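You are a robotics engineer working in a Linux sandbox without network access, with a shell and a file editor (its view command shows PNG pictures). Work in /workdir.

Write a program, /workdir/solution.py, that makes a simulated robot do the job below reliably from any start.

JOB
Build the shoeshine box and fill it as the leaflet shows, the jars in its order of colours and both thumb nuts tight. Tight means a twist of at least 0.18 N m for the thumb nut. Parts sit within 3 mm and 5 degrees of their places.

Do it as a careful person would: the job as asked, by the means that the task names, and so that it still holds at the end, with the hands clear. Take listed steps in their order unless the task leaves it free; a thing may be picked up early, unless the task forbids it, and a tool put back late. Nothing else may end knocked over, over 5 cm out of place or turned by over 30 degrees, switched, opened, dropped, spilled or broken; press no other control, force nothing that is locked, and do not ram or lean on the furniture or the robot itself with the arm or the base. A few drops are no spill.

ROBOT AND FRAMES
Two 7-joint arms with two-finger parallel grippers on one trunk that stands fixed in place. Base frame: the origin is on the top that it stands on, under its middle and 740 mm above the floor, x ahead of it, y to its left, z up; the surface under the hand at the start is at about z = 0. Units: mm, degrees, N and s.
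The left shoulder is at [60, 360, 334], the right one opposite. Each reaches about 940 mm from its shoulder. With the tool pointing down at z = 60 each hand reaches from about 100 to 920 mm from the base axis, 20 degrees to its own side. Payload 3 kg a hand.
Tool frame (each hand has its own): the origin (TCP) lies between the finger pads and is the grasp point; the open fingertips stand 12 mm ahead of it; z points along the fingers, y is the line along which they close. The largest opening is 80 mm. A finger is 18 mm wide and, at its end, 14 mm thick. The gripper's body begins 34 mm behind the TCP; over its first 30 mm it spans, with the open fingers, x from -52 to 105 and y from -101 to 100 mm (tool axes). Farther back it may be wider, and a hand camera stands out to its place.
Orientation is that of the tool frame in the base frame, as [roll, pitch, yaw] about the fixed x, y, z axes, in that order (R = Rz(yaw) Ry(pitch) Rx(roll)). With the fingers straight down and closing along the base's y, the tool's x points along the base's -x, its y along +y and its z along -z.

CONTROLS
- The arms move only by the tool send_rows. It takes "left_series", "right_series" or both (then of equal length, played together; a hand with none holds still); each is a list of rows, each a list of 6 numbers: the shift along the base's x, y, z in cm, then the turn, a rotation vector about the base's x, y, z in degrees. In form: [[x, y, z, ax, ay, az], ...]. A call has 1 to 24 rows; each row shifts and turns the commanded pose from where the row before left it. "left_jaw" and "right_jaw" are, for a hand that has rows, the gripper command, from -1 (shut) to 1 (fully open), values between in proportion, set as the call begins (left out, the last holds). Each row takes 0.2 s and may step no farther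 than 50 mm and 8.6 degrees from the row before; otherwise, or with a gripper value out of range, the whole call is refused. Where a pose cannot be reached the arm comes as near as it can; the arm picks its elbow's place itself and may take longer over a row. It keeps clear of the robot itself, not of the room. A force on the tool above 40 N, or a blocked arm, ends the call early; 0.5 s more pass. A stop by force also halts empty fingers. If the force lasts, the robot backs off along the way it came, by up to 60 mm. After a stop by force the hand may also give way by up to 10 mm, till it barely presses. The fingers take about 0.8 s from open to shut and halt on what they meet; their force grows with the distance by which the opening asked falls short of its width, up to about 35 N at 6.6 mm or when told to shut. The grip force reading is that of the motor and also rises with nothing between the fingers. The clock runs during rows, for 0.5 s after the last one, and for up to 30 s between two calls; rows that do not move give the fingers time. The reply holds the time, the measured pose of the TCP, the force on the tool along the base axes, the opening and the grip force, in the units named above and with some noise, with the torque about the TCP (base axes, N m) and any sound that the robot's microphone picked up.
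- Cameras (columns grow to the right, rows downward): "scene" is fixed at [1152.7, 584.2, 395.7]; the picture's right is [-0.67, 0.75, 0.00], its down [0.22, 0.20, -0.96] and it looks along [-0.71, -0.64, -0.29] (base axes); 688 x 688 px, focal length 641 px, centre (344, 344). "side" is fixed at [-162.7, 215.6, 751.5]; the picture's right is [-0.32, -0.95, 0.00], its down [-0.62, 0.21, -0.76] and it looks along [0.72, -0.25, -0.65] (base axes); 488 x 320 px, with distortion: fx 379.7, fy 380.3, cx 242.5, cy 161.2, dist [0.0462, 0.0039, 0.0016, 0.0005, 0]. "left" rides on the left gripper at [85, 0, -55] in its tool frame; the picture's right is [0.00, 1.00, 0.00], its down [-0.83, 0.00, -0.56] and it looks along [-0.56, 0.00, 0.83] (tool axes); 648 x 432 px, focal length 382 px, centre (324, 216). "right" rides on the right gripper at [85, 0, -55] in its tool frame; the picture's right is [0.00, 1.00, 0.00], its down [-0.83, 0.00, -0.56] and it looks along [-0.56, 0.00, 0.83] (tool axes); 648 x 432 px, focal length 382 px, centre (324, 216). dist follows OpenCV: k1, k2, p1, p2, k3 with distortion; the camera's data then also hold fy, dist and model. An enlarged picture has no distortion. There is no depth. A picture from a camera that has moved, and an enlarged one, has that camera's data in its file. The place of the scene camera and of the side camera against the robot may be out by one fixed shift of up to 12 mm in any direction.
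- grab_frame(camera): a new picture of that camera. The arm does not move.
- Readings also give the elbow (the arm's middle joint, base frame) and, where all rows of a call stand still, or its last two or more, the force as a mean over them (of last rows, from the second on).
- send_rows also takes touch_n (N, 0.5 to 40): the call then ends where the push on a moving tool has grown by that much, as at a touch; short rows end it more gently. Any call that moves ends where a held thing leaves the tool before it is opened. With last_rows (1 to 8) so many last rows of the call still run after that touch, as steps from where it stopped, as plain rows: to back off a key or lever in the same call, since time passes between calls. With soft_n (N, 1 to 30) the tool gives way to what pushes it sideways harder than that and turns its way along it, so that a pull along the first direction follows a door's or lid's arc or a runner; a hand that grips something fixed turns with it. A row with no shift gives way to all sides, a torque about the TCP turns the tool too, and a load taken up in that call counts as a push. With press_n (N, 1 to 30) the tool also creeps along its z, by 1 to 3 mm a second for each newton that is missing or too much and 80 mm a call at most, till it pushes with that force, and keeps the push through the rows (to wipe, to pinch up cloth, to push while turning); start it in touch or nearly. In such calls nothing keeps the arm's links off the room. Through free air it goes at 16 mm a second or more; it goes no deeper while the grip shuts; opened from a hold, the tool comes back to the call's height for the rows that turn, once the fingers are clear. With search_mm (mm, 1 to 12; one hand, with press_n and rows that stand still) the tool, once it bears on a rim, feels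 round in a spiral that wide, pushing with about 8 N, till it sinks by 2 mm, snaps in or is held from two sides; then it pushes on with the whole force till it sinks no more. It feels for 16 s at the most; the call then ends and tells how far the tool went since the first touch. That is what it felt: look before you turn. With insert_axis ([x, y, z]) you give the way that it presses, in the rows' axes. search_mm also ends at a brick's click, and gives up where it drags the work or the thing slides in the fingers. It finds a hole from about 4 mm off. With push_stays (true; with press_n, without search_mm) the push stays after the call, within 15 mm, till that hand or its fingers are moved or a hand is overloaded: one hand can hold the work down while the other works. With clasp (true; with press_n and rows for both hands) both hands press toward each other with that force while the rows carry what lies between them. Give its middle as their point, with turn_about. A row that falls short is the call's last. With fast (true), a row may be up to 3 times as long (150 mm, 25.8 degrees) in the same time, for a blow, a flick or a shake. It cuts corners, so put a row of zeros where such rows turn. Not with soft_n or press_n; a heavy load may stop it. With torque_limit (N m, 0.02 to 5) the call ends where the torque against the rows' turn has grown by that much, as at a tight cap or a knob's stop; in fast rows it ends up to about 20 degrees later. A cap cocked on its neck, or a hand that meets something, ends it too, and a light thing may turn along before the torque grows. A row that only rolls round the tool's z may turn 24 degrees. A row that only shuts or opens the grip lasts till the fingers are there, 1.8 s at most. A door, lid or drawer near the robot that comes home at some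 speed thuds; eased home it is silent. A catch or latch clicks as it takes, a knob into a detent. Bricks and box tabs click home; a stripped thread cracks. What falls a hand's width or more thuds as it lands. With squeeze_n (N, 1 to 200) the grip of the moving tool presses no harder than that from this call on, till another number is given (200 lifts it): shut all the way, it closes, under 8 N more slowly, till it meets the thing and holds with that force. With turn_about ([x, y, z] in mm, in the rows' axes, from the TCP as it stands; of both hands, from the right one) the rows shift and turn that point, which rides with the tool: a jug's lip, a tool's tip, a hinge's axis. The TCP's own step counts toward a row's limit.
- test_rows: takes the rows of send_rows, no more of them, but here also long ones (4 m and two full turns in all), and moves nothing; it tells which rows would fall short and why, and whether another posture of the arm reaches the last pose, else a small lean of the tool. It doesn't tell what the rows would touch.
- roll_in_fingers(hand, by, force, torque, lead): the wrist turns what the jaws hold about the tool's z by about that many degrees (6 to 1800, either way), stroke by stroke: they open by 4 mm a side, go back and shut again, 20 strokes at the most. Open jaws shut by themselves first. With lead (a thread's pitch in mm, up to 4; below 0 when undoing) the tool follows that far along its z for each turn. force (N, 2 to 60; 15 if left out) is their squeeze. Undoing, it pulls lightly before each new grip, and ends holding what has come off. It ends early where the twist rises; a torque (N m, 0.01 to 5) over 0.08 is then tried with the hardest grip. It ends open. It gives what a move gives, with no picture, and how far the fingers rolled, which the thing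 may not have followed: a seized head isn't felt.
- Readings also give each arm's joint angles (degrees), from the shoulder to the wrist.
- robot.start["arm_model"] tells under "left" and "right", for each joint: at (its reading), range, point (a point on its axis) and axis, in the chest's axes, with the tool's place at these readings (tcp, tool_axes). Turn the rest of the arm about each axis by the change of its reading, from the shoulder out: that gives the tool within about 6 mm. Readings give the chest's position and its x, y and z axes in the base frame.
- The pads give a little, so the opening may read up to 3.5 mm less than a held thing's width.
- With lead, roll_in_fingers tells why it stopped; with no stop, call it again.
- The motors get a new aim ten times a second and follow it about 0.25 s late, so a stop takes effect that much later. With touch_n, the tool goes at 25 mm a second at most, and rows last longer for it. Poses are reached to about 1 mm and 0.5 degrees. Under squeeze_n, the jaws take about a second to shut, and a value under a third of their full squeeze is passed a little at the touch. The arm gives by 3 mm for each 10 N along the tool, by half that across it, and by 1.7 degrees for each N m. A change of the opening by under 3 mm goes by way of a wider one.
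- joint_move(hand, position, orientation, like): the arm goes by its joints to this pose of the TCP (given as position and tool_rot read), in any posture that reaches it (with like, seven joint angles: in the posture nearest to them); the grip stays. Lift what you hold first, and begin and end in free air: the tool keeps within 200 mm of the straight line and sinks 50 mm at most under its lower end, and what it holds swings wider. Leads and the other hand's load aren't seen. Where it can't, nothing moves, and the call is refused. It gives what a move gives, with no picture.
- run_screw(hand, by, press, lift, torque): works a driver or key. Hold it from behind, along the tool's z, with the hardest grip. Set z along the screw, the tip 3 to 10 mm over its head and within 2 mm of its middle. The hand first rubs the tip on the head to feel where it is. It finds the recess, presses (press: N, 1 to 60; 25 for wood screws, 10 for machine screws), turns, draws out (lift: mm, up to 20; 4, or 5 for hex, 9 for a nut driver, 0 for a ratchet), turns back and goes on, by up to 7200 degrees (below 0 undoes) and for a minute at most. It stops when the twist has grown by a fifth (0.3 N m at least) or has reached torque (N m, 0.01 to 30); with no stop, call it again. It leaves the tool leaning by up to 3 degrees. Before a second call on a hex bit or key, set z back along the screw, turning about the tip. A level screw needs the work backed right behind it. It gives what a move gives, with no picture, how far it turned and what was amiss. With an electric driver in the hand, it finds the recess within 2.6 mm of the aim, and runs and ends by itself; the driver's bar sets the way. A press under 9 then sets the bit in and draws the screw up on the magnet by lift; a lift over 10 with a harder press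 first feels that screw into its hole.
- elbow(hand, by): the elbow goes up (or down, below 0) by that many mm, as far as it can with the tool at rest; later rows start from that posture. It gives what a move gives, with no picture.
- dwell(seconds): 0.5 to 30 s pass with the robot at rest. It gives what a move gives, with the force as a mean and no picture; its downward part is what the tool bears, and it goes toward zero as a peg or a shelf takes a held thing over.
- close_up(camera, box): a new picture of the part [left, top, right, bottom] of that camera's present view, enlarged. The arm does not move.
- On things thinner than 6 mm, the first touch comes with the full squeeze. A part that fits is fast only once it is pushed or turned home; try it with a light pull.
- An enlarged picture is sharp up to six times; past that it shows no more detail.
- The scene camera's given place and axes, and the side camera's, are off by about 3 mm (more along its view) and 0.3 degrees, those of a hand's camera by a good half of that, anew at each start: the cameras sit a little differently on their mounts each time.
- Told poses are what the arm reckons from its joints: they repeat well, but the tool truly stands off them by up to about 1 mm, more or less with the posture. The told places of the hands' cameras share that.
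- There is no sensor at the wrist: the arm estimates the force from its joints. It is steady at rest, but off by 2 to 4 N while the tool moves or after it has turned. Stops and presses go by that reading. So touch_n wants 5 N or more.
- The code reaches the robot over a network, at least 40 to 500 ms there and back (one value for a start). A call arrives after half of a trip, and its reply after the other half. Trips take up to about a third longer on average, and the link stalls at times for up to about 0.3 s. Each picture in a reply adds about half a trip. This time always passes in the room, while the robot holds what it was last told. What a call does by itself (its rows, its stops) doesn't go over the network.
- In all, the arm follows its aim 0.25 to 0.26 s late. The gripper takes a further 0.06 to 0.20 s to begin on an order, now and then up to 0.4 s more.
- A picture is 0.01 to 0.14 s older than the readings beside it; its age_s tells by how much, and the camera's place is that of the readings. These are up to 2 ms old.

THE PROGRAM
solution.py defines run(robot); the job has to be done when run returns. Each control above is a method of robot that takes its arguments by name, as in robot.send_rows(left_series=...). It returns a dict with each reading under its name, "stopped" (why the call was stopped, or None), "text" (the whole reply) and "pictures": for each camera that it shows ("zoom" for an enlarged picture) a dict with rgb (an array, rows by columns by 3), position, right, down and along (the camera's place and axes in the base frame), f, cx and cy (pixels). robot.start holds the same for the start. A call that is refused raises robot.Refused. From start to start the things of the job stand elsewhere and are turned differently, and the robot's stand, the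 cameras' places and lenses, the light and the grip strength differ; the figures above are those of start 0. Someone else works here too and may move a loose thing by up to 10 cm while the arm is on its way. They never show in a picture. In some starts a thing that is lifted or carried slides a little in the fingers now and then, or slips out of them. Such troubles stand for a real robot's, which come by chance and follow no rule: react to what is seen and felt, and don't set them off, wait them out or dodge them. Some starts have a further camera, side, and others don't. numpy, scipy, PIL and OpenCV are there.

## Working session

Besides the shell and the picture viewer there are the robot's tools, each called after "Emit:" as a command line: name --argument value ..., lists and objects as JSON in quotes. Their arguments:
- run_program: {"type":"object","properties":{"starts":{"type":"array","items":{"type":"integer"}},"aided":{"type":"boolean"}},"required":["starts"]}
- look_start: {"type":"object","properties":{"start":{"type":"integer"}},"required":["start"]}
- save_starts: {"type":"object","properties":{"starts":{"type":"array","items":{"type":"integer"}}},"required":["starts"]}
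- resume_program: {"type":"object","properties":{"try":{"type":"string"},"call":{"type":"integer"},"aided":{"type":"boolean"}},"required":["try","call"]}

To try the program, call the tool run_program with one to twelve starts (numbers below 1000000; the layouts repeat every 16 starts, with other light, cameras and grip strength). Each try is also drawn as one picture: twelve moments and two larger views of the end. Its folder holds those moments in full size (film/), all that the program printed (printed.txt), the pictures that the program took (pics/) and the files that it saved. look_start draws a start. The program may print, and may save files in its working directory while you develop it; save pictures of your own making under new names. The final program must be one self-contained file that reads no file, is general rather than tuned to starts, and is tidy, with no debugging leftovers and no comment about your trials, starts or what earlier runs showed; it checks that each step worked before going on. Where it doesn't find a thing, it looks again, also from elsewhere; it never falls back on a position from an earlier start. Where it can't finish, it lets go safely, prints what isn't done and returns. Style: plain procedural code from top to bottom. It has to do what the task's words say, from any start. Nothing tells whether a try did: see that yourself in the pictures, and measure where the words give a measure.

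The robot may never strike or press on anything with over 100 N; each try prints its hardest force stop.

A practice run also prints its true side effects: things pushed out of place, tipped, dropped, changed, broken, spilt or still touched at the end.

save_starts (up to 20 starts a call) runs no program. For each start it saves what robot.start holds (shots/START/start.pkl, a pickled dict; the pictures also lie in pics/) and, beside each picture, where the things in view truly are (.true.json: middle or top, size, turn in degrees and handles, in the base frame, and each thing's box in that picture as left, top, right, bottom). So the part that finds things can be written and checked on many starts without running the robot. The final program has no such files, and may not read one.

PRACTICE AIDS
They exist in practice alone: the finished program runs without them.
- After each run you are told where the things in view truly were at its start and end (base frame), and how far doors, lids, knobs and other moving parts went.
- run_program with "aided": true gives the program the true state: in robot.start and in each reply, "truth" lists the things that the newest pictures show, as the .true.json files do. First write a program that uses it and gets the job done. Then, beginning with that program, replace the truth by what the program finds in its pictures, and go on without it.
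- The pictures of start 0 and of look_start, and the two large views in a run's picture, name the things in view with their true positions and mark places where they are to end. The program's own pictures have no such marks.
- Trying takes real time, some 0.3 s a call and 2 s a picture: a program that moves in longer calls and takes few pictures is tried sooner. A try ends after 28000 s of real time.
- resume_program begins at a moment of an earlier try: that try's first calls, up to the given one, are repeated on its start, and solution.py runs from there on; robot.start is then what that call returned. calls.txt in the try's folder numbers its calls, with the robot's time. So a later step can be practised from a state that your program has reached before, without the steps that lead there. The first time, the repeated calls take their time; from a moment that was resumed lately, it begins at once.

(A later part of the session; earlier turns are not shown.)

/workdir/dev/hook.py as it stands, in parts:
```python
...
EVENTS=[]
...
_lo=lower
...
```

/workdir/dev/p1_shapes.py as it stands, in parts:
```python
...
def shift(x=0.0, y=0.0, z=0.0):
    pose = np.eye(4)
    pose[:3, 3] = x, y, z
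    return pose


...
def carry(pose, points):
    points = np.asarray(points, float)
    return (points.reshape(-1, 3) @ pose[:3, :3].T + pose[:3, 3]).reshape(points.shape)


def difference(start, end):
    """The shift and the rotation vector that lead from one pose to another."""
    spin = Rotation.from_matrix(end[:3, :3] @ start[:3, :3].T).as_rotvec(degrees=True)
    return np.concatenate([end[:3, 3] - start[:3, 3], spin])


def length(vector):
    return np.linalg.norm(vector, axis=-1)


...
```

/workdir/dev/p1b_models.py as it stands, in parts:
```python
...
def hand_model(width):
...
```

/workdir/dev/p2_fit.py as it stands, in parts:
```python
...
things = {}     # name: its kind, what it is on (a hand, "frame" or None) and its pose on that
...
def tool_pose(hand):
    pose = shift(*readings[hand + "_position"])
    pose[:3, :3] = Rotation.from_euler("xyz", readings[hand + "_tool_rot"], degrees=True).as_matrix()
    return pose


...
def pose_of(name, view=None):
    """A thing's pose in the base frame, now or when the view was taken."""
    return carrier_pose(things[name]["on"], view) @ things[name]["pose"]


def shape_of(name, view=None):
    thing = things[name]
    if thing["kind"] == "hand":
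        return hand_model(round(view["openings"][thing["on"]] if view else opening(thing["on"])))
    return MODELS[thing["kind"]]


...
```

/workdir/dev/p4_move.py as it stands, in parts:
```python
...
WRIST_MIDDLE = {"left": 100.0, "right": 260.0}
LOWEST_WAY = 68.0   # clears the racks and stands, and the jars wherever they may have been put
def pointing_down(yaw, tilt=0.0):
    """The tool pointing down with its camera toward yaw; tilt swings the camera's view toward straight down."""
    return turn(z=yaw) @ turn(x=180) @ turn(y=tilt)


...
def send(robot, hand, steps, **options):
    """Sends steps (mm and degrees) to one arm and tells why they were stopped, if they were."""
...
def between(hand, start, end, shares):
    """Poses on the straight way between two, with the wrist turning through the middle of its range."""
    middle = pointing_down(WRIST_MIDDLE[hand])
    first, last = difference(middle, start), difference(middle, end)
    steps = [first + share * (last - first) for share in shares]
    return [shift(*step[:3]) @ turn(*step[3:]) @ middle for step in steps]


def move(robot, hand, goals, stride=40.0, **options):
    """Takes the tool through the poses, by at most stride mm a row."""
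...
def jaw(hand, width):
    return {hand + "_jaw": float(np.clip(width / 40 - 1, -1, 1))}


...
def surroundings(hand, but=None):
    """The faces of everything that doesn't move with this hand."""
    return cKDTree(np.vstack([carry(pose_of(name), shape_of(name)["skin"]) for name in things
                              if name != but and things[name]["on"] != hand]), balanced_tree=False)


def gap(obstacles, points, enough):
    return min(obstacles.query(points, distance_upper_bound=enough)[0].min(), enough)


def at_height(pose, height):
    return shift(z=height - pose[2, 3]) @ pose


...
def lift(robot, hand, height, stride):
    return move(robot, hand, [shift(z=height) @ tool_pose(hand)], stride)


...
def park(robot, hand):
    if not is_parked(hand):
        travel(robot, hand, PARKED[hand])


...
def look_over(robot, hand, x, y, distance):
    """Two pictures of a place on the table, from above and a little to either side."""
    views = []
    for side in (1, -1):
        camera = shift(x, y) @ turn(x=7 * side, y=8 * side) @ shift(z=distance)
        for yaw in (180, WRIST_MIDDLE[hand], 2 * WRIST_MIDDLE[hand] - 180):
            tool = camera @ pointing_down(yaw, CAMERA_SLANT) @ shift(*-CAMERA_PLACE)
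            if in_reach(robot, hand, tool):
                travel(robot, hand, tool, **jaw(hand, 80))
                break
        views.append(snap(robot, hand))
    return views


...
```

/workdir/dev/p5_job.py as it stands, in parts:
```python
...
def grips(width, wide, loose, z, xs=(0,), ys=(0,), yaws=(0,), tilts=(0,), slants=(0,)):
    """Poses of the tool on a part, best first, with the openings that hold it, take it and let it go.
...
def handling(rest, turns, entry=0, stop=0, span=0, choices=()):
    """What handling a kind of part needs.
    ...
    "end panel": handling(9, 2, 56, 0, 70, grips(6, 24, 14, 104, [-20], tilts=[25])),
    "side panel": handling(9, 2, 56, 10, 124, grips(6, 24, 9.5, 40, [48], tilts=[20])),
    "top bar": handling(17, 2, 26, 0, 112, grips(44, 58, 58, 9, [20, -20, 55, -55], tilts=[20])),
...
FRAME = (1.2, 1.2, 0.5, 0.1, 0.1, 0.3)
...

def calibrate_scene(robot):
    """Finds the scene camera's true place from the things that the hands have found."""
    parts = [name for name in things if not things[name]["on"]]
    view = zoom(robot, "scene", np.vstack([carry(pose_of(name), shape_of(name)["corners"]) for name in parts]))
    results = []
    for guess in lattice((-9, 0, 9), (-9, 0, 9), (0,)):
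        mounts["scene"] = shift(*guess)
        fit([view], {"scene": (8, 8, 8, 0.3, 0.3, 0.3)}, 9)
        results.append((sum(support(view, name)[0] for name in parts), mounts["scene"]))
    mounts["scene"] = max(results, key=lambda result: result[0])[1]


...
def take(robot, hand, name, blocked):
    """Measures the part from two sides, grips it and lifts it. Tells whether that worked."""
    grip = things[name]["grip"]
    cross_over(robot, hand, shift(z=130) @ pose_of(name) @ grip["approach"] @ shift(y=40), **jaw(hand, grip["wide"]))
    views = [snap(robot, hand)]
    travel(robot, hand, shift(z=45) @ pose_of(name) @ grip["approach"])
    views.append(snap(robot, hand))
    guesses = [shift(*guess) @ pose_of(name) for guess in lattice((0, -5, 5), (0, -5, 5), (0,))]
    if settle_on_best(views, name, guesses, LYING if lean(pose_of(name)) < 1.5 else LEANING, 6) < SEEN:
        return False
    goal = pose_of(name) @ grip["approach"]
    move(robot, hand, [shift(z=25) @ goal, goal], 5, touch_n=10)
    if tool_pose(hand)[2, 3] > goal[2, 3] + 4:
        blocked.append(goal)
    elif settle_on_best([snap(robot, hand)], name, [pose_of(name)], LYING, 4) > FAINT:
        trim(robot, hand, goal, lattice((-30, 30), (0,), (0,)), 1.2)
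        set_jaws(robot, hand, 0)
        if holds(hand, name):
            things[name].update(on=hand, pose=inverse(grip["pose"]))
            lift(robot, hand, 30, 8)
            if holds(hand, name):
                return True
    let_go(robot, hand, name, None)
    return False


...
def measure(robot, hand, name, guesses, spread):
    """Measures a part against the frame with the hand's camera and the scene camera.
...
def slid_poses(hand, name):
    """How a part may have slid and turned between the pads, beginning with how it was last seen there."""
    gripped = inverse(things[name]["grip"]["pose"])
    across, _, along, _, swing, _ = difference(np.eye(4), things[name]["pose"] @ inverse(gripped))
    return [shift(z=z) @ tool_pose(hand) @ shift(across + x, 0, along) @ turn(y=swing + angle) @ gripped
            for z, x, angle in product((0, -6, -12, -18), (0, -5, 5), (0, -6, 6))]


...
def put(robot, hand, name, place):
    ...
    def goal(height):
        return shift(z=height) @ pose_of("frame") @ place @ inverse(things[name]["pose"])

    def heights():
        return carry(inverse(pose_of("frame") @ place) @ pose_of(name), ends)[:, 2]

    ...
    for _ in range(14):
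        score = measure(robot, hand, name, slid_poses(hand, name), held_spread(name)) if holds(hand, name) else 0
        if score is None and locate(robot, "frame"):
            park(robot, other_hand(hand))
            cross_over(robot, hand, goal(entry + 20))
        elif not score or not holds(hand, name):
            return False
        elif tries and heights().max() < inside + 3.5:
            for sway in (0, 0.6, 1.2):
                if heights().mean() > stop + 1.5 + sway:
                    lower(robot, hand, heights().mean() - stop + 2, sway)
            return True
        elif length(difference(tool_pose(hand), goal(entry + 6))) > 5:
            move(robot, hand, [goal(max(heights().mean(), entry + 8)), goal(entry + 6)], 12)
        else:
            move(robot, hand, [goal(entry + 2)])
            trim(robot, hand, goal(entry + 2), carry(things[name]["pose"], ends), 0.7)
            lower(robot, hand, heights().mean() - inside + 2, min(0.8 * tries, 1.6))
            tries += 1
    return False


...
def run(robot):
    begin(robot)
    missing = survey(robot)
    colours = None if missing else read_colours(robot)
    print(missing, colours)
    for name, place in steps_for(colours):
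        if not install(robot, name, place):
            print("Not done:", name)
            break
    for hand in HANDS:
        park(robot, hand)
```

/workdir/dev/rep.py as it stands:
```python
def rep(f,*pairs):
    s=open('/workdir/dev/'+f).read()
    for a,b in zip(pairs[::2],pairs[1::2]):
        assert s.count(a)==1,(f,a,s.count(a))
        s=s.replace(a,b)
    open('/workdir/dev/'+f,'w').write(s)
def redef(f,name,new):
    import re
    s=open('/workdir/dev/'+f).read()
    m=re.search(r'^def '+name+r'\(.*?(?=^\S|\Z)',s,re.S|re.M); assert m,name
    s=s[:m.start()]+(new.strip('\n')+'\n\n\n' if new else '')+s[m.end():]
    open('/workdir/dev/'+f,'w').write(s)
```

```bash
cd /workdir/dev; cat p3_find.py hook.py x_short.py tr.py show.py off.py rep.py
```

```text
# ---------------------------------------------------------------- searching pictures

def lattice(xs, ys, zs):
    return np.stack(np.meshgrid(xs, ys, zs), axis=-1).reshape(-1, 3).astype(float)


# A paint is its share of red less that of blue, its share of green (percent) and its log brightness,
# then how far each of them may differ.
PAINTS = {
    "wood": ((24, 32.4, 0.0), (5, 1.5, 0.6)), "dark wood": ((27, 30.9, -0.55), (13, 2, 0.65)),
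    "pale wood": ((20, 33.9, 0.25), (3.5, 1.5, 0.4)), "brass": ((40, 37.7, 0.0), (8, 3, 0.7)),
    "iron": ((0, 33.2, 0.3), (4, 2, 0.6)), "bristle": ((3, 33, -2.0), (18, 9, 1.2)),
    "paper": ((2, 33.5, 0.3), (5, 2, 0.6)), "black": ((1, 33.3, -0.85), (5, 2.5, 0.5)),
    "red": ((32, 23.3, -0.3), (12, 5, 0.6)), "blue": ((-29, 28.2, -0.4), (12, 4, 0.6)),
}
# Points in each kind of thing that show its paint.
PAINTED = {
    "frame": lattice((-129, 129), (-80, 80), (8, 60)),
    "jar holder": lattice((-98, -34, 34, 98), (-19, 19), (12,)),
    "brush holder": lattice((-100, -74, 74, 100), (-17, 17), (12,)),
    "top bar": lattice((-125, -60, 60, 125), (-12, 12), (8,)),
    "side panel": lattice((-110, -30, 30, 110), (0,), (35, 46)),
    "end panel": lattice((-22, 0, 22), (0,), (90, 114)),
    "jar": lattice((-12, 0, 12), (-12, 12), (42,)),
    "dauber": lattice((-6, 0, 6), (-6, 0, 6), (97,)),
    "brush": lattice((-50, -17, 17, 50), (-9, 9), (30,)),
    "nut": lattice((-6, 6), (-6, 6), (10,)),
    "footrest": lattice((-49.4, -20, 26.4, 53.4), (-10, 10), (30,)),
    "leaflet": carry(turn(x=LEAFLET_SLOPE), lattice((-195, -95, 40, 192), (30, 70), (0,))),
}


def paint_match(view, colours, paint):
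    """How well colours agree with a paint (0 to 1), judged against the white of the camera's own fingers."""
    hand = view["camera"]
    side = view["openings"][hand] / 2 + 12
    fingers = project(view, carry(view["tools"][hand], lattice((8.7,), (-side, side), (-2, 2, 6))))[0]
    balanced = (colours + 1) / np.median(colours_at(view, fingers[None])[0] + 1, axis=0)
    shares = balanced @ [[100, 0], [0, 100], [-100, 0]] / balanced.sum(axis=-1, keepdims=True)
    brightness = np.log((colours.mean(axis=-1, keepdims=True) + 1) / np.median(view["image"].mean(axis=2)))
    middle, spread = PAINTS[paint]
    return np.exp(-0.5 * length((np.concatenate([shares, brightness], axis=-1) - middle) / spread) ** 4)


def edge_maps(view, name, slack):
    """For each of eight directions, how plainly an edge that no other thing accounts for runs near each pixel."""
    image = view["image"]
    gx, gy = (cv2.Sobel(image, cv2.CV_32F, 1 - k, k) / 8 for k in (0, 1))
    xx, yy, xy = (gx * gx).sum(axis=2), (gy * gy).sum(axis=2), (gx * gy).sum(axis=2)
    contrast = np.sqrt(xx + yy) / (1.5 * faintest(view, image))
    for other in things.keys() - {name}:
        for column, row in visible_edges(view, other)["pixels"].round():
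            cv2.circle(contrast, (int(column), int(row)), 3, 0, -1)
    normal = 0.5 * np.arctan2(2 * xy, xx - yy)
    disc = cv2.getStructuringElement(cv2.MORPH_ELLIPSE, (2 * slack + 1,) * 2)
    maps = [contrast ** 2 / (1 + contrast ** 2) * np.sin(normal - k * np.pi / 8) ** 10 for k in range(8)]
    return np.array([cv2.GaussianBlur(cv2.dilate(m, disc), (0, 0), slack) for m in maps])


def look_up(view, maps, pixels, *layers):
    column, row = np.moveaxis(pixels.round().clip(0, np.array(maps.shape[:-3:-1]) - 1).astype(int), -1, 0)
    return maps[(*layers, row, column)] * in_picture(view, pixels)


def agreement(view, maps, name, pose, offsets, samples):
    """For each offset from the pose, how well the view's paint and edges go with the thing standing there."""
    shape, eye = shape_of(name), eye_pose(view)[:3, 3]
    spots = project(view, carry(pose, PAINTED[things[name]["kind"]]) + offsets[:, None])[0]
    paint = 0.3 + look_up(view, maps[0], spots).mean(axis=1)
    if not samples:
        return paint
    points, tangents, spans = wire(shape, pose, eye)
    run = np.cumsum(spans * length(np.cross(tangents, points - eye)))
    index = np.searchsorted(run, np.linspace(0, run[-1], samples, endpoint=False))
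    index = index[~hidden(points[index], eye, shape, pose, -0.12)]
    pixels, ahead = (project(view, points[index] + step * tangents[index] + offsets[:, None])[0] for step in (0, 1))
    ways = np.round(np.angle((ahead - pixels) @ [1, 1j]) * 8 / np.pi).astype(int) % 8
    return paint * (0.1 + look_up(view, maps[1], pixels, ways).sum(axis=1) / (len(index) + 1))


def scan(views, name, poses, offsets, slack, count):
    """The best few of all these poses with all these offsets."""
    maps = [(paint_match(view, view["image"], things[name]["paint"]), edge_maps(view, name, slack)) for view in views]
    finds = []
    for pose in poses:
        places = offsets
        for used, samples, kept in ((1, 0, 2500), (1, 40, 200), (len(views), 200, 40)):
            score = np.prod([agreement(views[k], maps[k], name, pose, places, samples) for k in range(used)], axis=0)
            best = np.argsort(-score)[:kept]
            score, places = score[best], places[best]
        finds += [(value, shift(*place) @ pose) for value, place in zip(score, places)]
    tried, chosen = [], []
    for _, pose in sorted(finds, key=lambda find: -find[0])[:400]:
        corners = carry(pose, shape_of(name)["corners"])
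        if len(chosen) < count and all(length(corners - other).mean() > 7 for other in tried):
            tried.append(corners)
            chosen += [] if taken(name, pose) else [pose]
    return chosen


def distance_to(name, points):
    """How far points are outside a thing at least; below zero inside it."""
    local = carry(inverse(pose_of(name)), points)
    return np.min([(local @ planes[:, :3].T + planes[:, 3]).max(axis=1) for planes in shape_of(name)["solids"]], axis=0)


def taken(name, pose):
    """Whether the thing would stick in another."""
    points = carry(pose, shape_of(name)["skin"][::9])
    inside = np.zeros(len(points), bool)
    for other, thing in things.items():
        if name not in (other, thing["on"]) and thing["on"] not in HANDS:
            hollow = other == "frame" or (thing["on"] == "frame" and thing["kind"] != things[name]["kind"])
            inside |= distance_to(other, points) < (-6 if hollow else 2)
    return inside.mean() > 0.2


def likeness(views, name):
    """How well all the views that show a thing bear out its edges and its paint, from 0 to 1."""
    scores, extents = np.array([support(view, name) for view in views]).T
    for k, view in enumerate(views):
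        spots = carry(pose_of(name, view), PAINTED[things[name]["kind"]])
        pixels = project(view, spots)[0]
        shown = in_picture(view, pixels) & ~covered(view, spots, name, False)
        if view["camera"] in HANDS and shown.any():
            scores[k] *= 0.5 + 0.5 * paint_match(view, colours_at(view, pixels[None, shown]), things[name]["paint"]).mean()
    mean = scores @ extents / (extents.sum() + 1)
    return 0.25 * mean + 0.75 * ((scores * extents + 40 * mean) / (extents + 40)).min()


def settle_on_best(views, name, poses, spread, reach):
    """Fits a thing from each of the poses, the likeliest first, keeps the best result and returns its likeness."""
    best, kept = 0.0, things[name]["pose"]
    for pose in poses:
        things[name]["pose"] = inverse(carrier_pose(things[name]["on"], views[0])) @ pose
        fit(views, {name: spread}, reach)
        score = likeness(views, name)
        if score > best + 0.03 and not taken(name, pose_of(name, views[0])):
            best, kept = score, things[name]["pose"]
    things[name]["pose"] = kept
    return best




# ================= development hooks =================
import re,pickle,copy,time,traceback
np.set_printoptions(suppress=True,linewidth=220,precision=2)
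LOG=[];CNT=[0]
class Spy:
    def __init__(s,r): s.r=r; s.start=r.start; s.Refused=r.Refused
    def __getattr__(s,k):
        f=getattr(s.r,k)
        def g(**a):
            r=f(**a); CNT[0]+=1
            if 'left the tool' in r['text']: EVENTS.append(f'#{CNT[0]} LOST')
            if k not in('grab_frame','close_up','test_rows'):
                h=a.get('hand') or ('left' if 'left_series' in a else 'right')
                o={x:(round(y,2) if isinstance(y,float) else y) for x,y in a.items() if 'series' not in x and x!='hand'}
                print(f"    #{CNT[0]} {r['time_s']:.0f}s {k[:4]} {h[0]}{len(a.get(h+'_series',[]))}",o or '',np.array(r[h+'_position']),np.array(r[h+'_tool_rot']),'F',np.array(r[h+'_ft_force']),'w',r[h+'_gripper_width'],'E%.0f'%r[h+'_elbow'][1],*[re.sub(r': the force on the tool changed by as much.*',' touch',l) for l in r['text'].split('\n') if not l.startswith(('left_','right_','chest','time','taken')) and 'joints allow' not in l])
            return r
        return g
_mv=make_view
def make_view(p,c):
    v=_mv(p,c); v['call']=CNT[0]; v['jpg']=cv2.imencode('.png',np.asarray(p['rgb']))[1]; return v
def _light(v): return {k:x for k,x in v.items() if k not in('image','maps')}
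_fit=fit; QUIET=[0]
def fit(views,spreads,reach):
    before=copy.deepcopy((things,mounts)); r=_fit(views,spreads,reach)
    if not QUIET[0]:
        LOG.append(dict(views=[_light(v) for v in views],before=before,after=copy.deepcopy((things,mounts)),spreads=spreads,reach=reach,readings=dict(readings)))
        print(f"   fit{len(LOG)-1}",'; '.join(f"{n} d{difference(np.eye(4),inverse(before[0][n]['pose'])@things[n]['pose']).round(1)} s{r[n][:3].max():.2f} {[round(support(v,n)[0],2) for v in views]}" for n in spreads if n in things and max(spreads[n])>.02))
    return r
def quiet(name):
    f=globals()[name]
    def g(*a,**k):
        QUIET[0]+=1
        try: return f(*a,**k)
        finally: QUIET[0]-=1
    globals()[name]=g
for _n in('calibrate_mount','calibrate_scene'): quiet(_n)
_sob=settle_on_best
def settle_on_best(views,name,poses,spread,reach):
    before=copy.deepcopy((things,mounts)); QUIET[0]+=1
    try: r=_sob(views,name,poses,spread,reach)
    finally: QUIET[0]-=1
    LOG.append(dict(views=[_light(v) for v in views],before=before,after=copy.deepcopy((things,mounts)),name=name,poses=poses,spread=spread,reach=reach,readings=dict(readings)))
    if things[name]['on'] in HANDS and length(difference(before[0][name]['pose'],things[name]['pose']))>5: EVENTS.append(f'#{CNT[0]} slid {name}')
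    print(f"   best{len(LOG)-1} {name} on {things[name]['on']} L={r:.2f} d{difference(np.eye(4),inverse(before[0][name]['pose'])@things[name]['pose']).round(1)} at {pose_of(name)[:3,3].round(0)} lean {lean(pose_of(name)):.0f}")
    return r
EVENTS=[]
def watch(fn,bad):
    f=globals()[fn]
    def g(*a,**k):
        r=f(*a,**k); t=f"{fn}({','.join(x for x in a if isinstance(x,str))})={round(r,2) if isinstance(r,float) else r}"
        if fn=='sits': t+=str(difference(np.eye(4),inverse(a[1])@things[a[0]]['pose']).round(1))
        print('  >',t)
        if bad(r): EVENTS.append(f'#{CNT[0]} '+t)
        return r
    globals()[fn]=g
for _n in('take','put','sits','tighten'): watch(_n,lambda r:not r)
watch('locate',lambda r:True); watch('measure',lambda r:not r or r<.4)
_lo=lower
def lower(robot,hand,depth,sway=0):
    if sway: EVENTS.append(f'#{CNT[0]} sway')
    return _lo(robot,hand,depth,sway)
_pg=plan_grip
def plan_grip(hand,name,*a):
    t=time.process_time(); r=_pg(hand,name,*a); k=[g is r[0] for g in kind_of(name)['grips']].index(True)
    print(f'  > plan {hand} grip {k} in {time.process_time()-t:.1f}s')
    if k and things[name]['kind'] not in('jar','top bar','footrest'): EVENTS.append(f'{name} grip{k}')
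    return r
_install=install;STATES={}
def install(robot,name,*a,**k):
    print('==',name,'after call',CNT[0]); STATES[name]=(CNT[0],copy.deepcopy((things,mounts)))
    if name==globals().get('STOP_AT'): raise KeyboardInterrupt
    return _install(robot,name,*a,**k)
_run=run
import contextlib
def run(robot):
    with open('trace.txt','w') as f, contextlib.redirect_stdout(f):
        try: globals().get('experiment',_run)(Spy(robot))
        except KeyboardInterrupt: pass
        except Exception: print(traceback.format_exc()); EVENTS.append('CRASH')
    pickle.dump(dict(log=LOG,states=STATES),open('log.pkl','wb'))
    print('last:',list(STATES)[-1:],re.sub(r' +',' ','; '.join(EVENTS).replace('=False','').replace('=True','').replace('left,','').replace('right,',''))[:400])
_sits=sits
def sits(name,place): return _sits(name,place@shift(z=7 if 'nut' in name else 0))
def tighten(robot,hand):
    note(robot.roll_in_fingers(hand=hand,by=140,lead=1.25,torque=0.27)); return True
import sys,re
# tr.py RUN first last [regex]
run,a,b=sys.argv[1],int(sys.argv[2]),int(sys.argv[3]); pat=sys.argv[4] if len(sys.argv)>4 else '.'
n=0
for l in open(f'/workdir/runs/{run.replace("_","_start") if "start" not in run else run}/trace.txt'):
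    m=re.match(r'\s+#(\d+)',l)
    if m: n=int(m[1])
    if a<=n<=b and re.search(pat,l) and not (pat=='.' and re.match(r'\s+fit\d+ [^f]|\s+fit\d+ first|\s+fit\d+ foot',l)):
        l=re.sub(r'\s+',' ',l).replace('[ ','[').replace(' ]',']').replace('send ','').replace("'",'').replace('left_','').replace('right_','').replace('. ',' ').replace('.]',']')
        if m: l=re.sub(r'F \[(.*?)\]',lambda k:'' if max(abs(float(x)) for x in k[1].split())<6 else k[0],l)
        print(l[:210])
exec(open('/workdir/dev/off.py').read())
ims=[]
for a in sys.argv[1:]:
    if '_' in a: run=a; continue
    k,*w=a.split(':'); V,e=entry(run,int(k))
    for v in ([V[int(w[0])]] if w else V):
        im=overlay(v); ims.append(im[:432,:648] if v['camera']!='scene' else im[128:560,20:668])
save(ims,2 if len(ims)<=6 else 3)
# offline helpers
import json,pickle,sys,time,glob,os
from PIL import Image
os.chdir('/workdir/dev'); sys.path.insert(0,'/workdir/dev')
exec(''.join(open(f).read() for f in ['p1_shapes.py','p1b_models.py','p2_fit.py','p3_find.py','p4_move.py','p5_job.py','dbg.py'] if os.path.exists(f)))
from meas import save
np.set_printoptions(suppress=True,linewidth=200,precision=2)
def reset():
    for st in (things,mounts,readings): st.clear()
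    mounts.update({c:np.eye(4) for c in (*HANDS,'scene')})
    things.update({h+' hand':{'kind':'hand','pose':np.eye(4),'on':h} for h in HANDS})
def old_survey(s):
    reset(); S=pickle.load(open(f'../runs/008_start{s}/survey.pkl','rb')); mounts.update(S['mounts']); V={}
    for k,v in S['views'].items():
        im=v['image'].astype(np.float32); sm=cv2.blur(im,(1,7))
        V[k]=dict(camera=v['camera'],image=im,grain=np.median(length(sm[:,2:]-sm[:,:-2]))/2,f=v['f'],centre=v['centre'],told=v['told']['eye'],tools={h:v['told'][h] for h in HANDS},openings={h:80 for h in HANDS})
    return V
KIND={'shine box frame':'frame','buffing brush':'brush','thumb nut':'nut'}
def truth_of(s):
    out={}
    for f in glob.glob(f'../shots/{s}/pics/*.true.json'):
        for t in json.load(open(f))['things']:
            n=KIND.get(t['name'],t['name']).replace(' shoe cream','')
            out[(n,tuple(t['centre']))]=shift(*t['centre'][:2],t['foot_top_z'][0])@turn(z=t['yaw'])
    return [(k[0],p) for k,p in out.items()]
import copy
def thaw(v):
    v=dict(v); v['image']=cv2.GaussianBlur(cv2.imdecode(v['jpg'],1).astype(np.float32),(0,0),0.7); return v
_L={}
def entry(run,k,when='after'):
    if run not in _L: _L.clear(); _L[run]=pickle.load(open(glob.glob(f'../runs/{run}/log.pkl')[0],'rb'))
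    e=_L[run]['log'][k]; reset(); t,m=copy.deepcopy(e[when]); things.clear(); things.update(t); mounts.update(m); readings.update(e['readings'])
    return [thaw(v) for v in e['views']],e
def survey_of(s):
    reset(); S=pickle.load(open(f'../runs/010_start{s}/survey.pkl','rb')); mounts.update(S['mounts'])
    for h in HANDS: readings[h+'_gripper_width']=80
    return {k:[thaw(v) for v in vs] for k,vs in S['views'].items()}
def ortho(v,P,u0,u1,w0,w1,s=6,g=5):
    u,w=np.meshgrid(np.arange(u0,u1,1/s),np.arange(w1,w0,-1/s))
    q=project(v,carry(P,np.stack([u,0*u,w],-1)))[0].astype(np.float32)
    im=cv2.remap(v['image'],q[...,0],q[...,1],cv2.INTER_CUBIC); im=(255*np.clip(im/np.percentile(im,99),0,1)**.7).astype(np.uint8); ov=im.copy()
    for k in range(-300,300,g):
        cv2.line(ov,(0,int((w1-k)*s)),(9999,int((w1-k)*s)),(0,255,255)); cv2.line(ov,(int((k-u0)*s),0),(int((k-u0)*s),9999),(0,255,255))
    im=cv2.addWeighted(im,.8,ov,.2,0)
    for k in range(-300,300,2*g): cv2.putText(im,str(k),(0,int((w1-k)*s)),0,.35,(255,255,0)); cv2.putText(im,str(k),(int((k-u0)*s),10),0,.35,(255,255,0))
    return im
def facing(v,p):
    d=eye_pose(v)[:3,3]-p; return shift(*p)@turn(z=np.degrees(np.arctan2(d[1],d[0]))+90)
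def remeasure(run,k,keep=None):
    global snap,zoom
    V,e=entry(run,k); log=_L[run]['log']; j=k-1
    while len(log[j]['views'])!=1: j-=1
    n=e['name']; entry(run,j,'before'); h=V[0]['camera']
    if keep: things.update(keep[0]); mounts.update(keep[1])
    snap=lambda r,c:V[0]; zoom=lambda r,c,p:V[1]
    s=measure(None,h,n,slid_poses(h,n),held_spread(n)) if things[n]['on']==h else measure(None,h,n,e['poses'],SEATED)
    return V,n,s
def rep(f,*pairs):
    s=open('/workdir/dev/'+f).read()
    for a,b in zip(pairs[::2],pairs[1::2]):
        assert s.count(a)==1,(f,a,s.count(a))
        s=s.replace(a,b)
    open('/workdir/dev/'+f,'w').write(s)
def redef(f,name,new):
    import re
    s=open('/workdir/dev/'+f).read()
    m=re.search(r'^def '+name+r'\(.*?(?=^\S|\Z)',s,re.S|re.M); assert m,name
    s=s[:m.start()]+(new.strip('\n')+'\n\n\n' if new else '')+s[m.end():]
    open('/workdir/dev/'+f,'w').write(s)
```

View /workdir/start0/pics/000_scene.png

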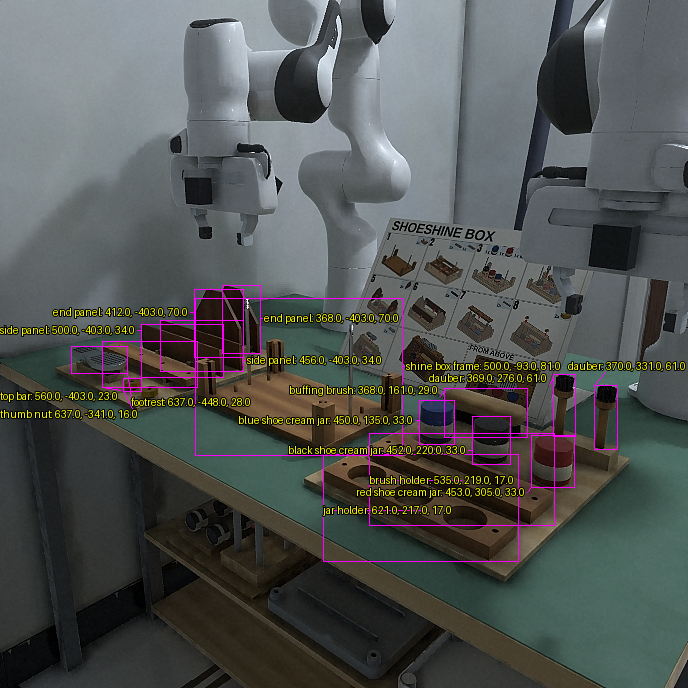

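```bash
cd /workdir/dev; cp -r /workdir/dev /tmp/dev_bak2; cat > /tmp/e1.py <<'EOF'
import sys; sys.path.insert(0,'/workdir/dev')
from rep import *
redef('p4_move.py','cross_over','''
def cross_over(robot, hand, goal, width=None):
    """Goes up and across to above the goal, as low as the things on the way allow; there the jaws go to the width."""
    start, obstacles = tool_pose(hand), surroundings(hand)
    load = [carry(thing["pose"], shape_of(name)["skin"]) for name, thing in things.items() if thing["on"] == hand]
    load = np.vstack(load + [hand_model(width)["skin"]] if width else load)[::3]
    way = between(hand, start, goal, np.linspace(0, 1, int(length(difference(start, goal)) / 15) + 2))
    swept = np.vstack([carry(at_height(pose, 0), load) for pose in way])
    height = max(start[2, 3], goal[2, 3], LOWEST_WAY - swept[:, 2].min())
    while height < 400 and gap(obstacles, swept + [0, 0, height], 18) < 18:
        height += 15
    if not width:
        return move(robot, hand, [at_height(start, height), at_height(goal, height)])
    if height > start[2, 3]:
        move(robot, hand, [at_height(start, height)])
    return move(robot, hand, [at_height(goal, height)], **jaw(hand, width))
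''')
redef('p4_move.py','travel','''
def travel(robot, hand, goal, width=None):
    stopped = cross_over(robot, hand, goal, width)
    return stopped or (move(robot, hand, [goal]) if tool_pose(hand)[2, 3] > goal[2, 3] + 5 else None)
''')
rep('p4_move.py','travel(robot, hand, tool, **jaw(hand, 80))','travel(robot, hand, tool, 80)')
rep('p5_job.py','shift(y=40), **jaw(hand, grip["wide"]))','shift(y=40), grip["wide"])',
 'handling(9, 2, 56, 10, 124, grips(6, 24, 9.5, 40, [48], tilts=[20]))','handling(9, 2, 56, 22, 124, grips(6, 24, 9.5, 40, [56], tilts=[20]))',
 '''                    lower(robot, hand, heights().mean() - stop + 2, sway)
''','''                    lower(robot, hand, heights().mean() - stop + 2, sway)
''',
 '''    calibrate_scene(robot)
    return None''','''    calibrate_scene(robot)
    return None''',
 '''    print(missing, colours)
''','''    print(missing, colours)
    park(robot, "right")
    travel(robot, "left", shift(*pose_of("frame")[:2, 3], 190) @ pointing_down(WRIST_MIDDLE["left"]) @ shift(x=40), 80)
    measure(robot, "left", "frame", [], FRAME)
''')
redef('p5_job.py','lower','''
def lower(robot, hand, depth):
    return move(robot, hand, [shift(z=-depth) @ tool_pose(hand)], 2.5, touch_n=10)


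def feel_round(robot, hand, sway):
    """Sinks by 6 mm, or till it touches, going round in small circles."""
    shares = np.linspace(0, 1, 25)
    sways = 2 * sway * np.sin(np.pi * shares).clip(0, 0.5)
    phases = 8 * np.pi * shares
    way = np.zeros((len(shares), 6))
    way[:, [0, 1, 5]] = sways[:, None] * np.column_stack([np.cos(phases), np.sin(phases), 0.6 * np.sin(1.5 * phases)])
    way[:, 2] = -6 * shares
    return send(robot, hand, np.diff(way, axis=0), touch_n=10)
''')
rep('p5_job.py','''            for sway in (0, 0.6, 1.2):
                if heights().mean() > stop + 1.5 + sway:
                    lower(robot, hand, heights().mean() - stop + 2, sway)
''','''            lower(robot, hand, max(heights().mean() - stop + 2, 0))
            for sway in (0.6, 1.2):
                if heights().mean() > stop + 2.5:
                    lift(robot, hand, 3, 3)
                    if not feel_round(robot, hand, sway):
                        lower(robot, hand, heights().mean() - stop + 2)
''','''            lower(robot, hand, heights().mean() - inside + 2, min(0.8 * tries, 1.6))
''','''            if not tries or not feel_round(robot, hand, min(0.8 * tries, 1.6)):
                lower(robot, hand, heights().mean() - inside + 2)
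''')
rep('p5_job.py','''            lower(robot, hand, max(heights().mean() - stop + 2, 0))
''','''            if heights().mean() > stop + 1.5:
                lower(robot, hand, heights().mean() - stop + 2)
''','(0, -6, -12, -18), (0, -5, 5)','(0, -7, -14, -21, -28), (0, -5, 5)')
rep('p3_find.py','best + 0.03','best + 0.04')
rep('hook.py','''_lo=lower
def lower(robot,hand,depth,sway=0):
    if sway: EVENTS.append(f'#{CNT[0]} sway')
    return _lo(robot,hand,depth,sway)''','''_lo=feel_round
def feel_round(robot,hand,sway):
    EVENTS.append(f'#{CNT[0]} sway '+list(STATES)[-1].split()[-2:][0][:3])
    return _lo(robot,hand,sway)''')
EOF
python3 /tmp/e1.py && ./mk.sh && python3 tr.py 016_31 1 45 | head -70
```

```text
 #1 4s r16 [450.1 -450 380.4] [-179.8 0.1 -129.9]  w 80.0 E-401 
 #3 8s l12 {jaw: 1.0} [598.2 186.7 345.4] [170.7 -42.1 -174.4]  w 80.0 E308 
 #6 11s l7 {jaw: 1.0} [500.4 273.5 355.6] [-172.3 -26 176.4]  w 80.0 E350 
 best0 jar holder on None L=0.81 d[126.7 -13.9 9.5 -0.2 -0.2 90] at [637 216 9] lean 0 
 best1 brush holder on None L=0.75 d[40.7 -13.8 9.2 -0 0.1 90] at [551 216 9] lean 0 
 best2 black jar on None L=0.65 d[-42.5 -13.8 8.5 -0 0.1 12.4] at [467 216 8] lean 0 
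 best3 red jar on None L=0.78 d[-42.7 71.3 9.2 0.1 0 12.6] at [467 301 9] lean 0 
 best4 blue jar on None L=0.71 d[-42.2 -98.8 9.8 -0.1 -0.1 12.3] at [468 131 10] lean 0 
 best5 brush on None L=0.75 d[-124.9 -73.5 10.5 0.1 -0 89.7] at [385 156 11] lean 0 
 best6 first dauber on None L=0.57 d[-126.3 97.2 7.6 0.1 0.1 0.3] at [384 327 8] lean 0 
 best7 second dauber on None L=0.54 d[-126.6 41.3 7.4 0.1 0.2 0.8] at [383 271 7] lean 0 
 #11 27s l10 {jaw: 1.0} [438.7 16.2 356.1] [170.6 -41.4 -174.2]  w 80.0 E283 
 #12 28s l1 [438.3 17.6 345.2] [170.5 -41.9 -174]  w 80.0 E283 
 #15 31s l7 {jaw: 1.0} [339.7 103.6 355.5] [-171.9 -26 175.8]  w 80.0 E344 
 best8 leaflet on None L=0.86 d[-85.8 -128.9 4.7 0.2 0.1 93.2] at [264 -69 5] lean 0 
 #17 40s l13 [399.7 480.6 380.3] [179.9 -0.3 149.8]  w 80.0 E382 
 #19 43s r11 {jaw: 1.0} [568.5 -153.1 379.7] [170.7 -41.8 -174.4]  w 80.0 E-301 
 #20 44s r1 [568.5 -153 345.2] [170.4 -41.9 -174.2]  w 80.0 E-300 
 #23 47s r7 {jaw: 1.0} [469.3 -66.3 355.9] [-172.1 -26.1 176.3]  w 80.0 E-295 
 best9 frame on None L=0.59 d[7.8 24.2 0.3 -0.1 -0 89.4] at [488 -86 0] lean 0 
 #28 56s r14 {jaw: 1.0} [599.3 -453.6 356.9] [170.7 -41.8 -174.5]  w 80.0 E-373 
 #29 56s r1 [598 -452 344] [170.9 -41.9 -174.5]  w 80.0 E-372 
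 #32 59s r7 {jaw: 1.0} [499.9 -367 356.8] [-172.4 -25.9 176.5]  w 80.0 E-361 
 best10 top bar on None L=0.78 d[50.2 6.8 17.9 -0 0 90.1] at [560 -403 18] lean 0 
 best11 footrest on None L=0.81 d[127.1 -37.7 13.4 -0.1 -0.1 90.1] at [637 -448 13] lean 0 
 best12 first nut on None L=0.79 d[126.7 68.7 10.7 0 0 -1.4] at [637 -341 11] lean 0 
 best13 second nut on None L=0.79 d[126.7 120.7 10.1 0 0 -2.2] at [637 -289 10] lean 0 
 best14 first side panel on None L=0.65 d[-53.7 6.8 10.1 -0.1 -0.1 90.2] at [456 -403 10] lean 0 
 best15 second side panel on None L=0.55 d[-9.7 7.2 10.9 -0.1 -0.1 90.2] at [500 -403 11] lean 0 
 best16 first end panel on None L=0.65 d[-97.7 6.5 8.9 -0 -0 90] at [412 -403 9] lean 0 
 best17 second end panel on None L=0.59 d[-141.7 6.5 8.2 -0.1 0 90] at [368 -403 8] lean 0 
 #36 82s r14 {jaw: 1.0} [385.6 27.3 356.2] [170.6 -42.1 -174.4]  w 80.0 E-283 
 #37 84s r5 [384.9 27 237.3] [170.8 -41.9 -174.5]  w 80.0 E-263 
 #40 87s r6 {jaw: 1.0} [315.9 86.1 248.2] [-172 -25.7 176.3]  w 80.0 E-250 
 best18 leaflet on None L=0.79 d[0.4 -0.8 1.8 0.2 -0.2 0.1] at [265 -68 4] lean 0 
None [black, red, blue] 
== jar holder after call 41 
 #42 93s r22 [451.4 -450.3 379.5] [179.9 -0.2 -129.8]  w 80.0 E-456 
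 > plan left grip 0 in 0.2s 
 #43 97s l13 {jaw: 0.7} [675.7 244.9 380.3] [180 0.1 90.1]  w 68.0 E325 
 #45 99s l2 [637.1 245.1 380.3] [179.9 0.1 90.2]  w 68.0 E335 
```

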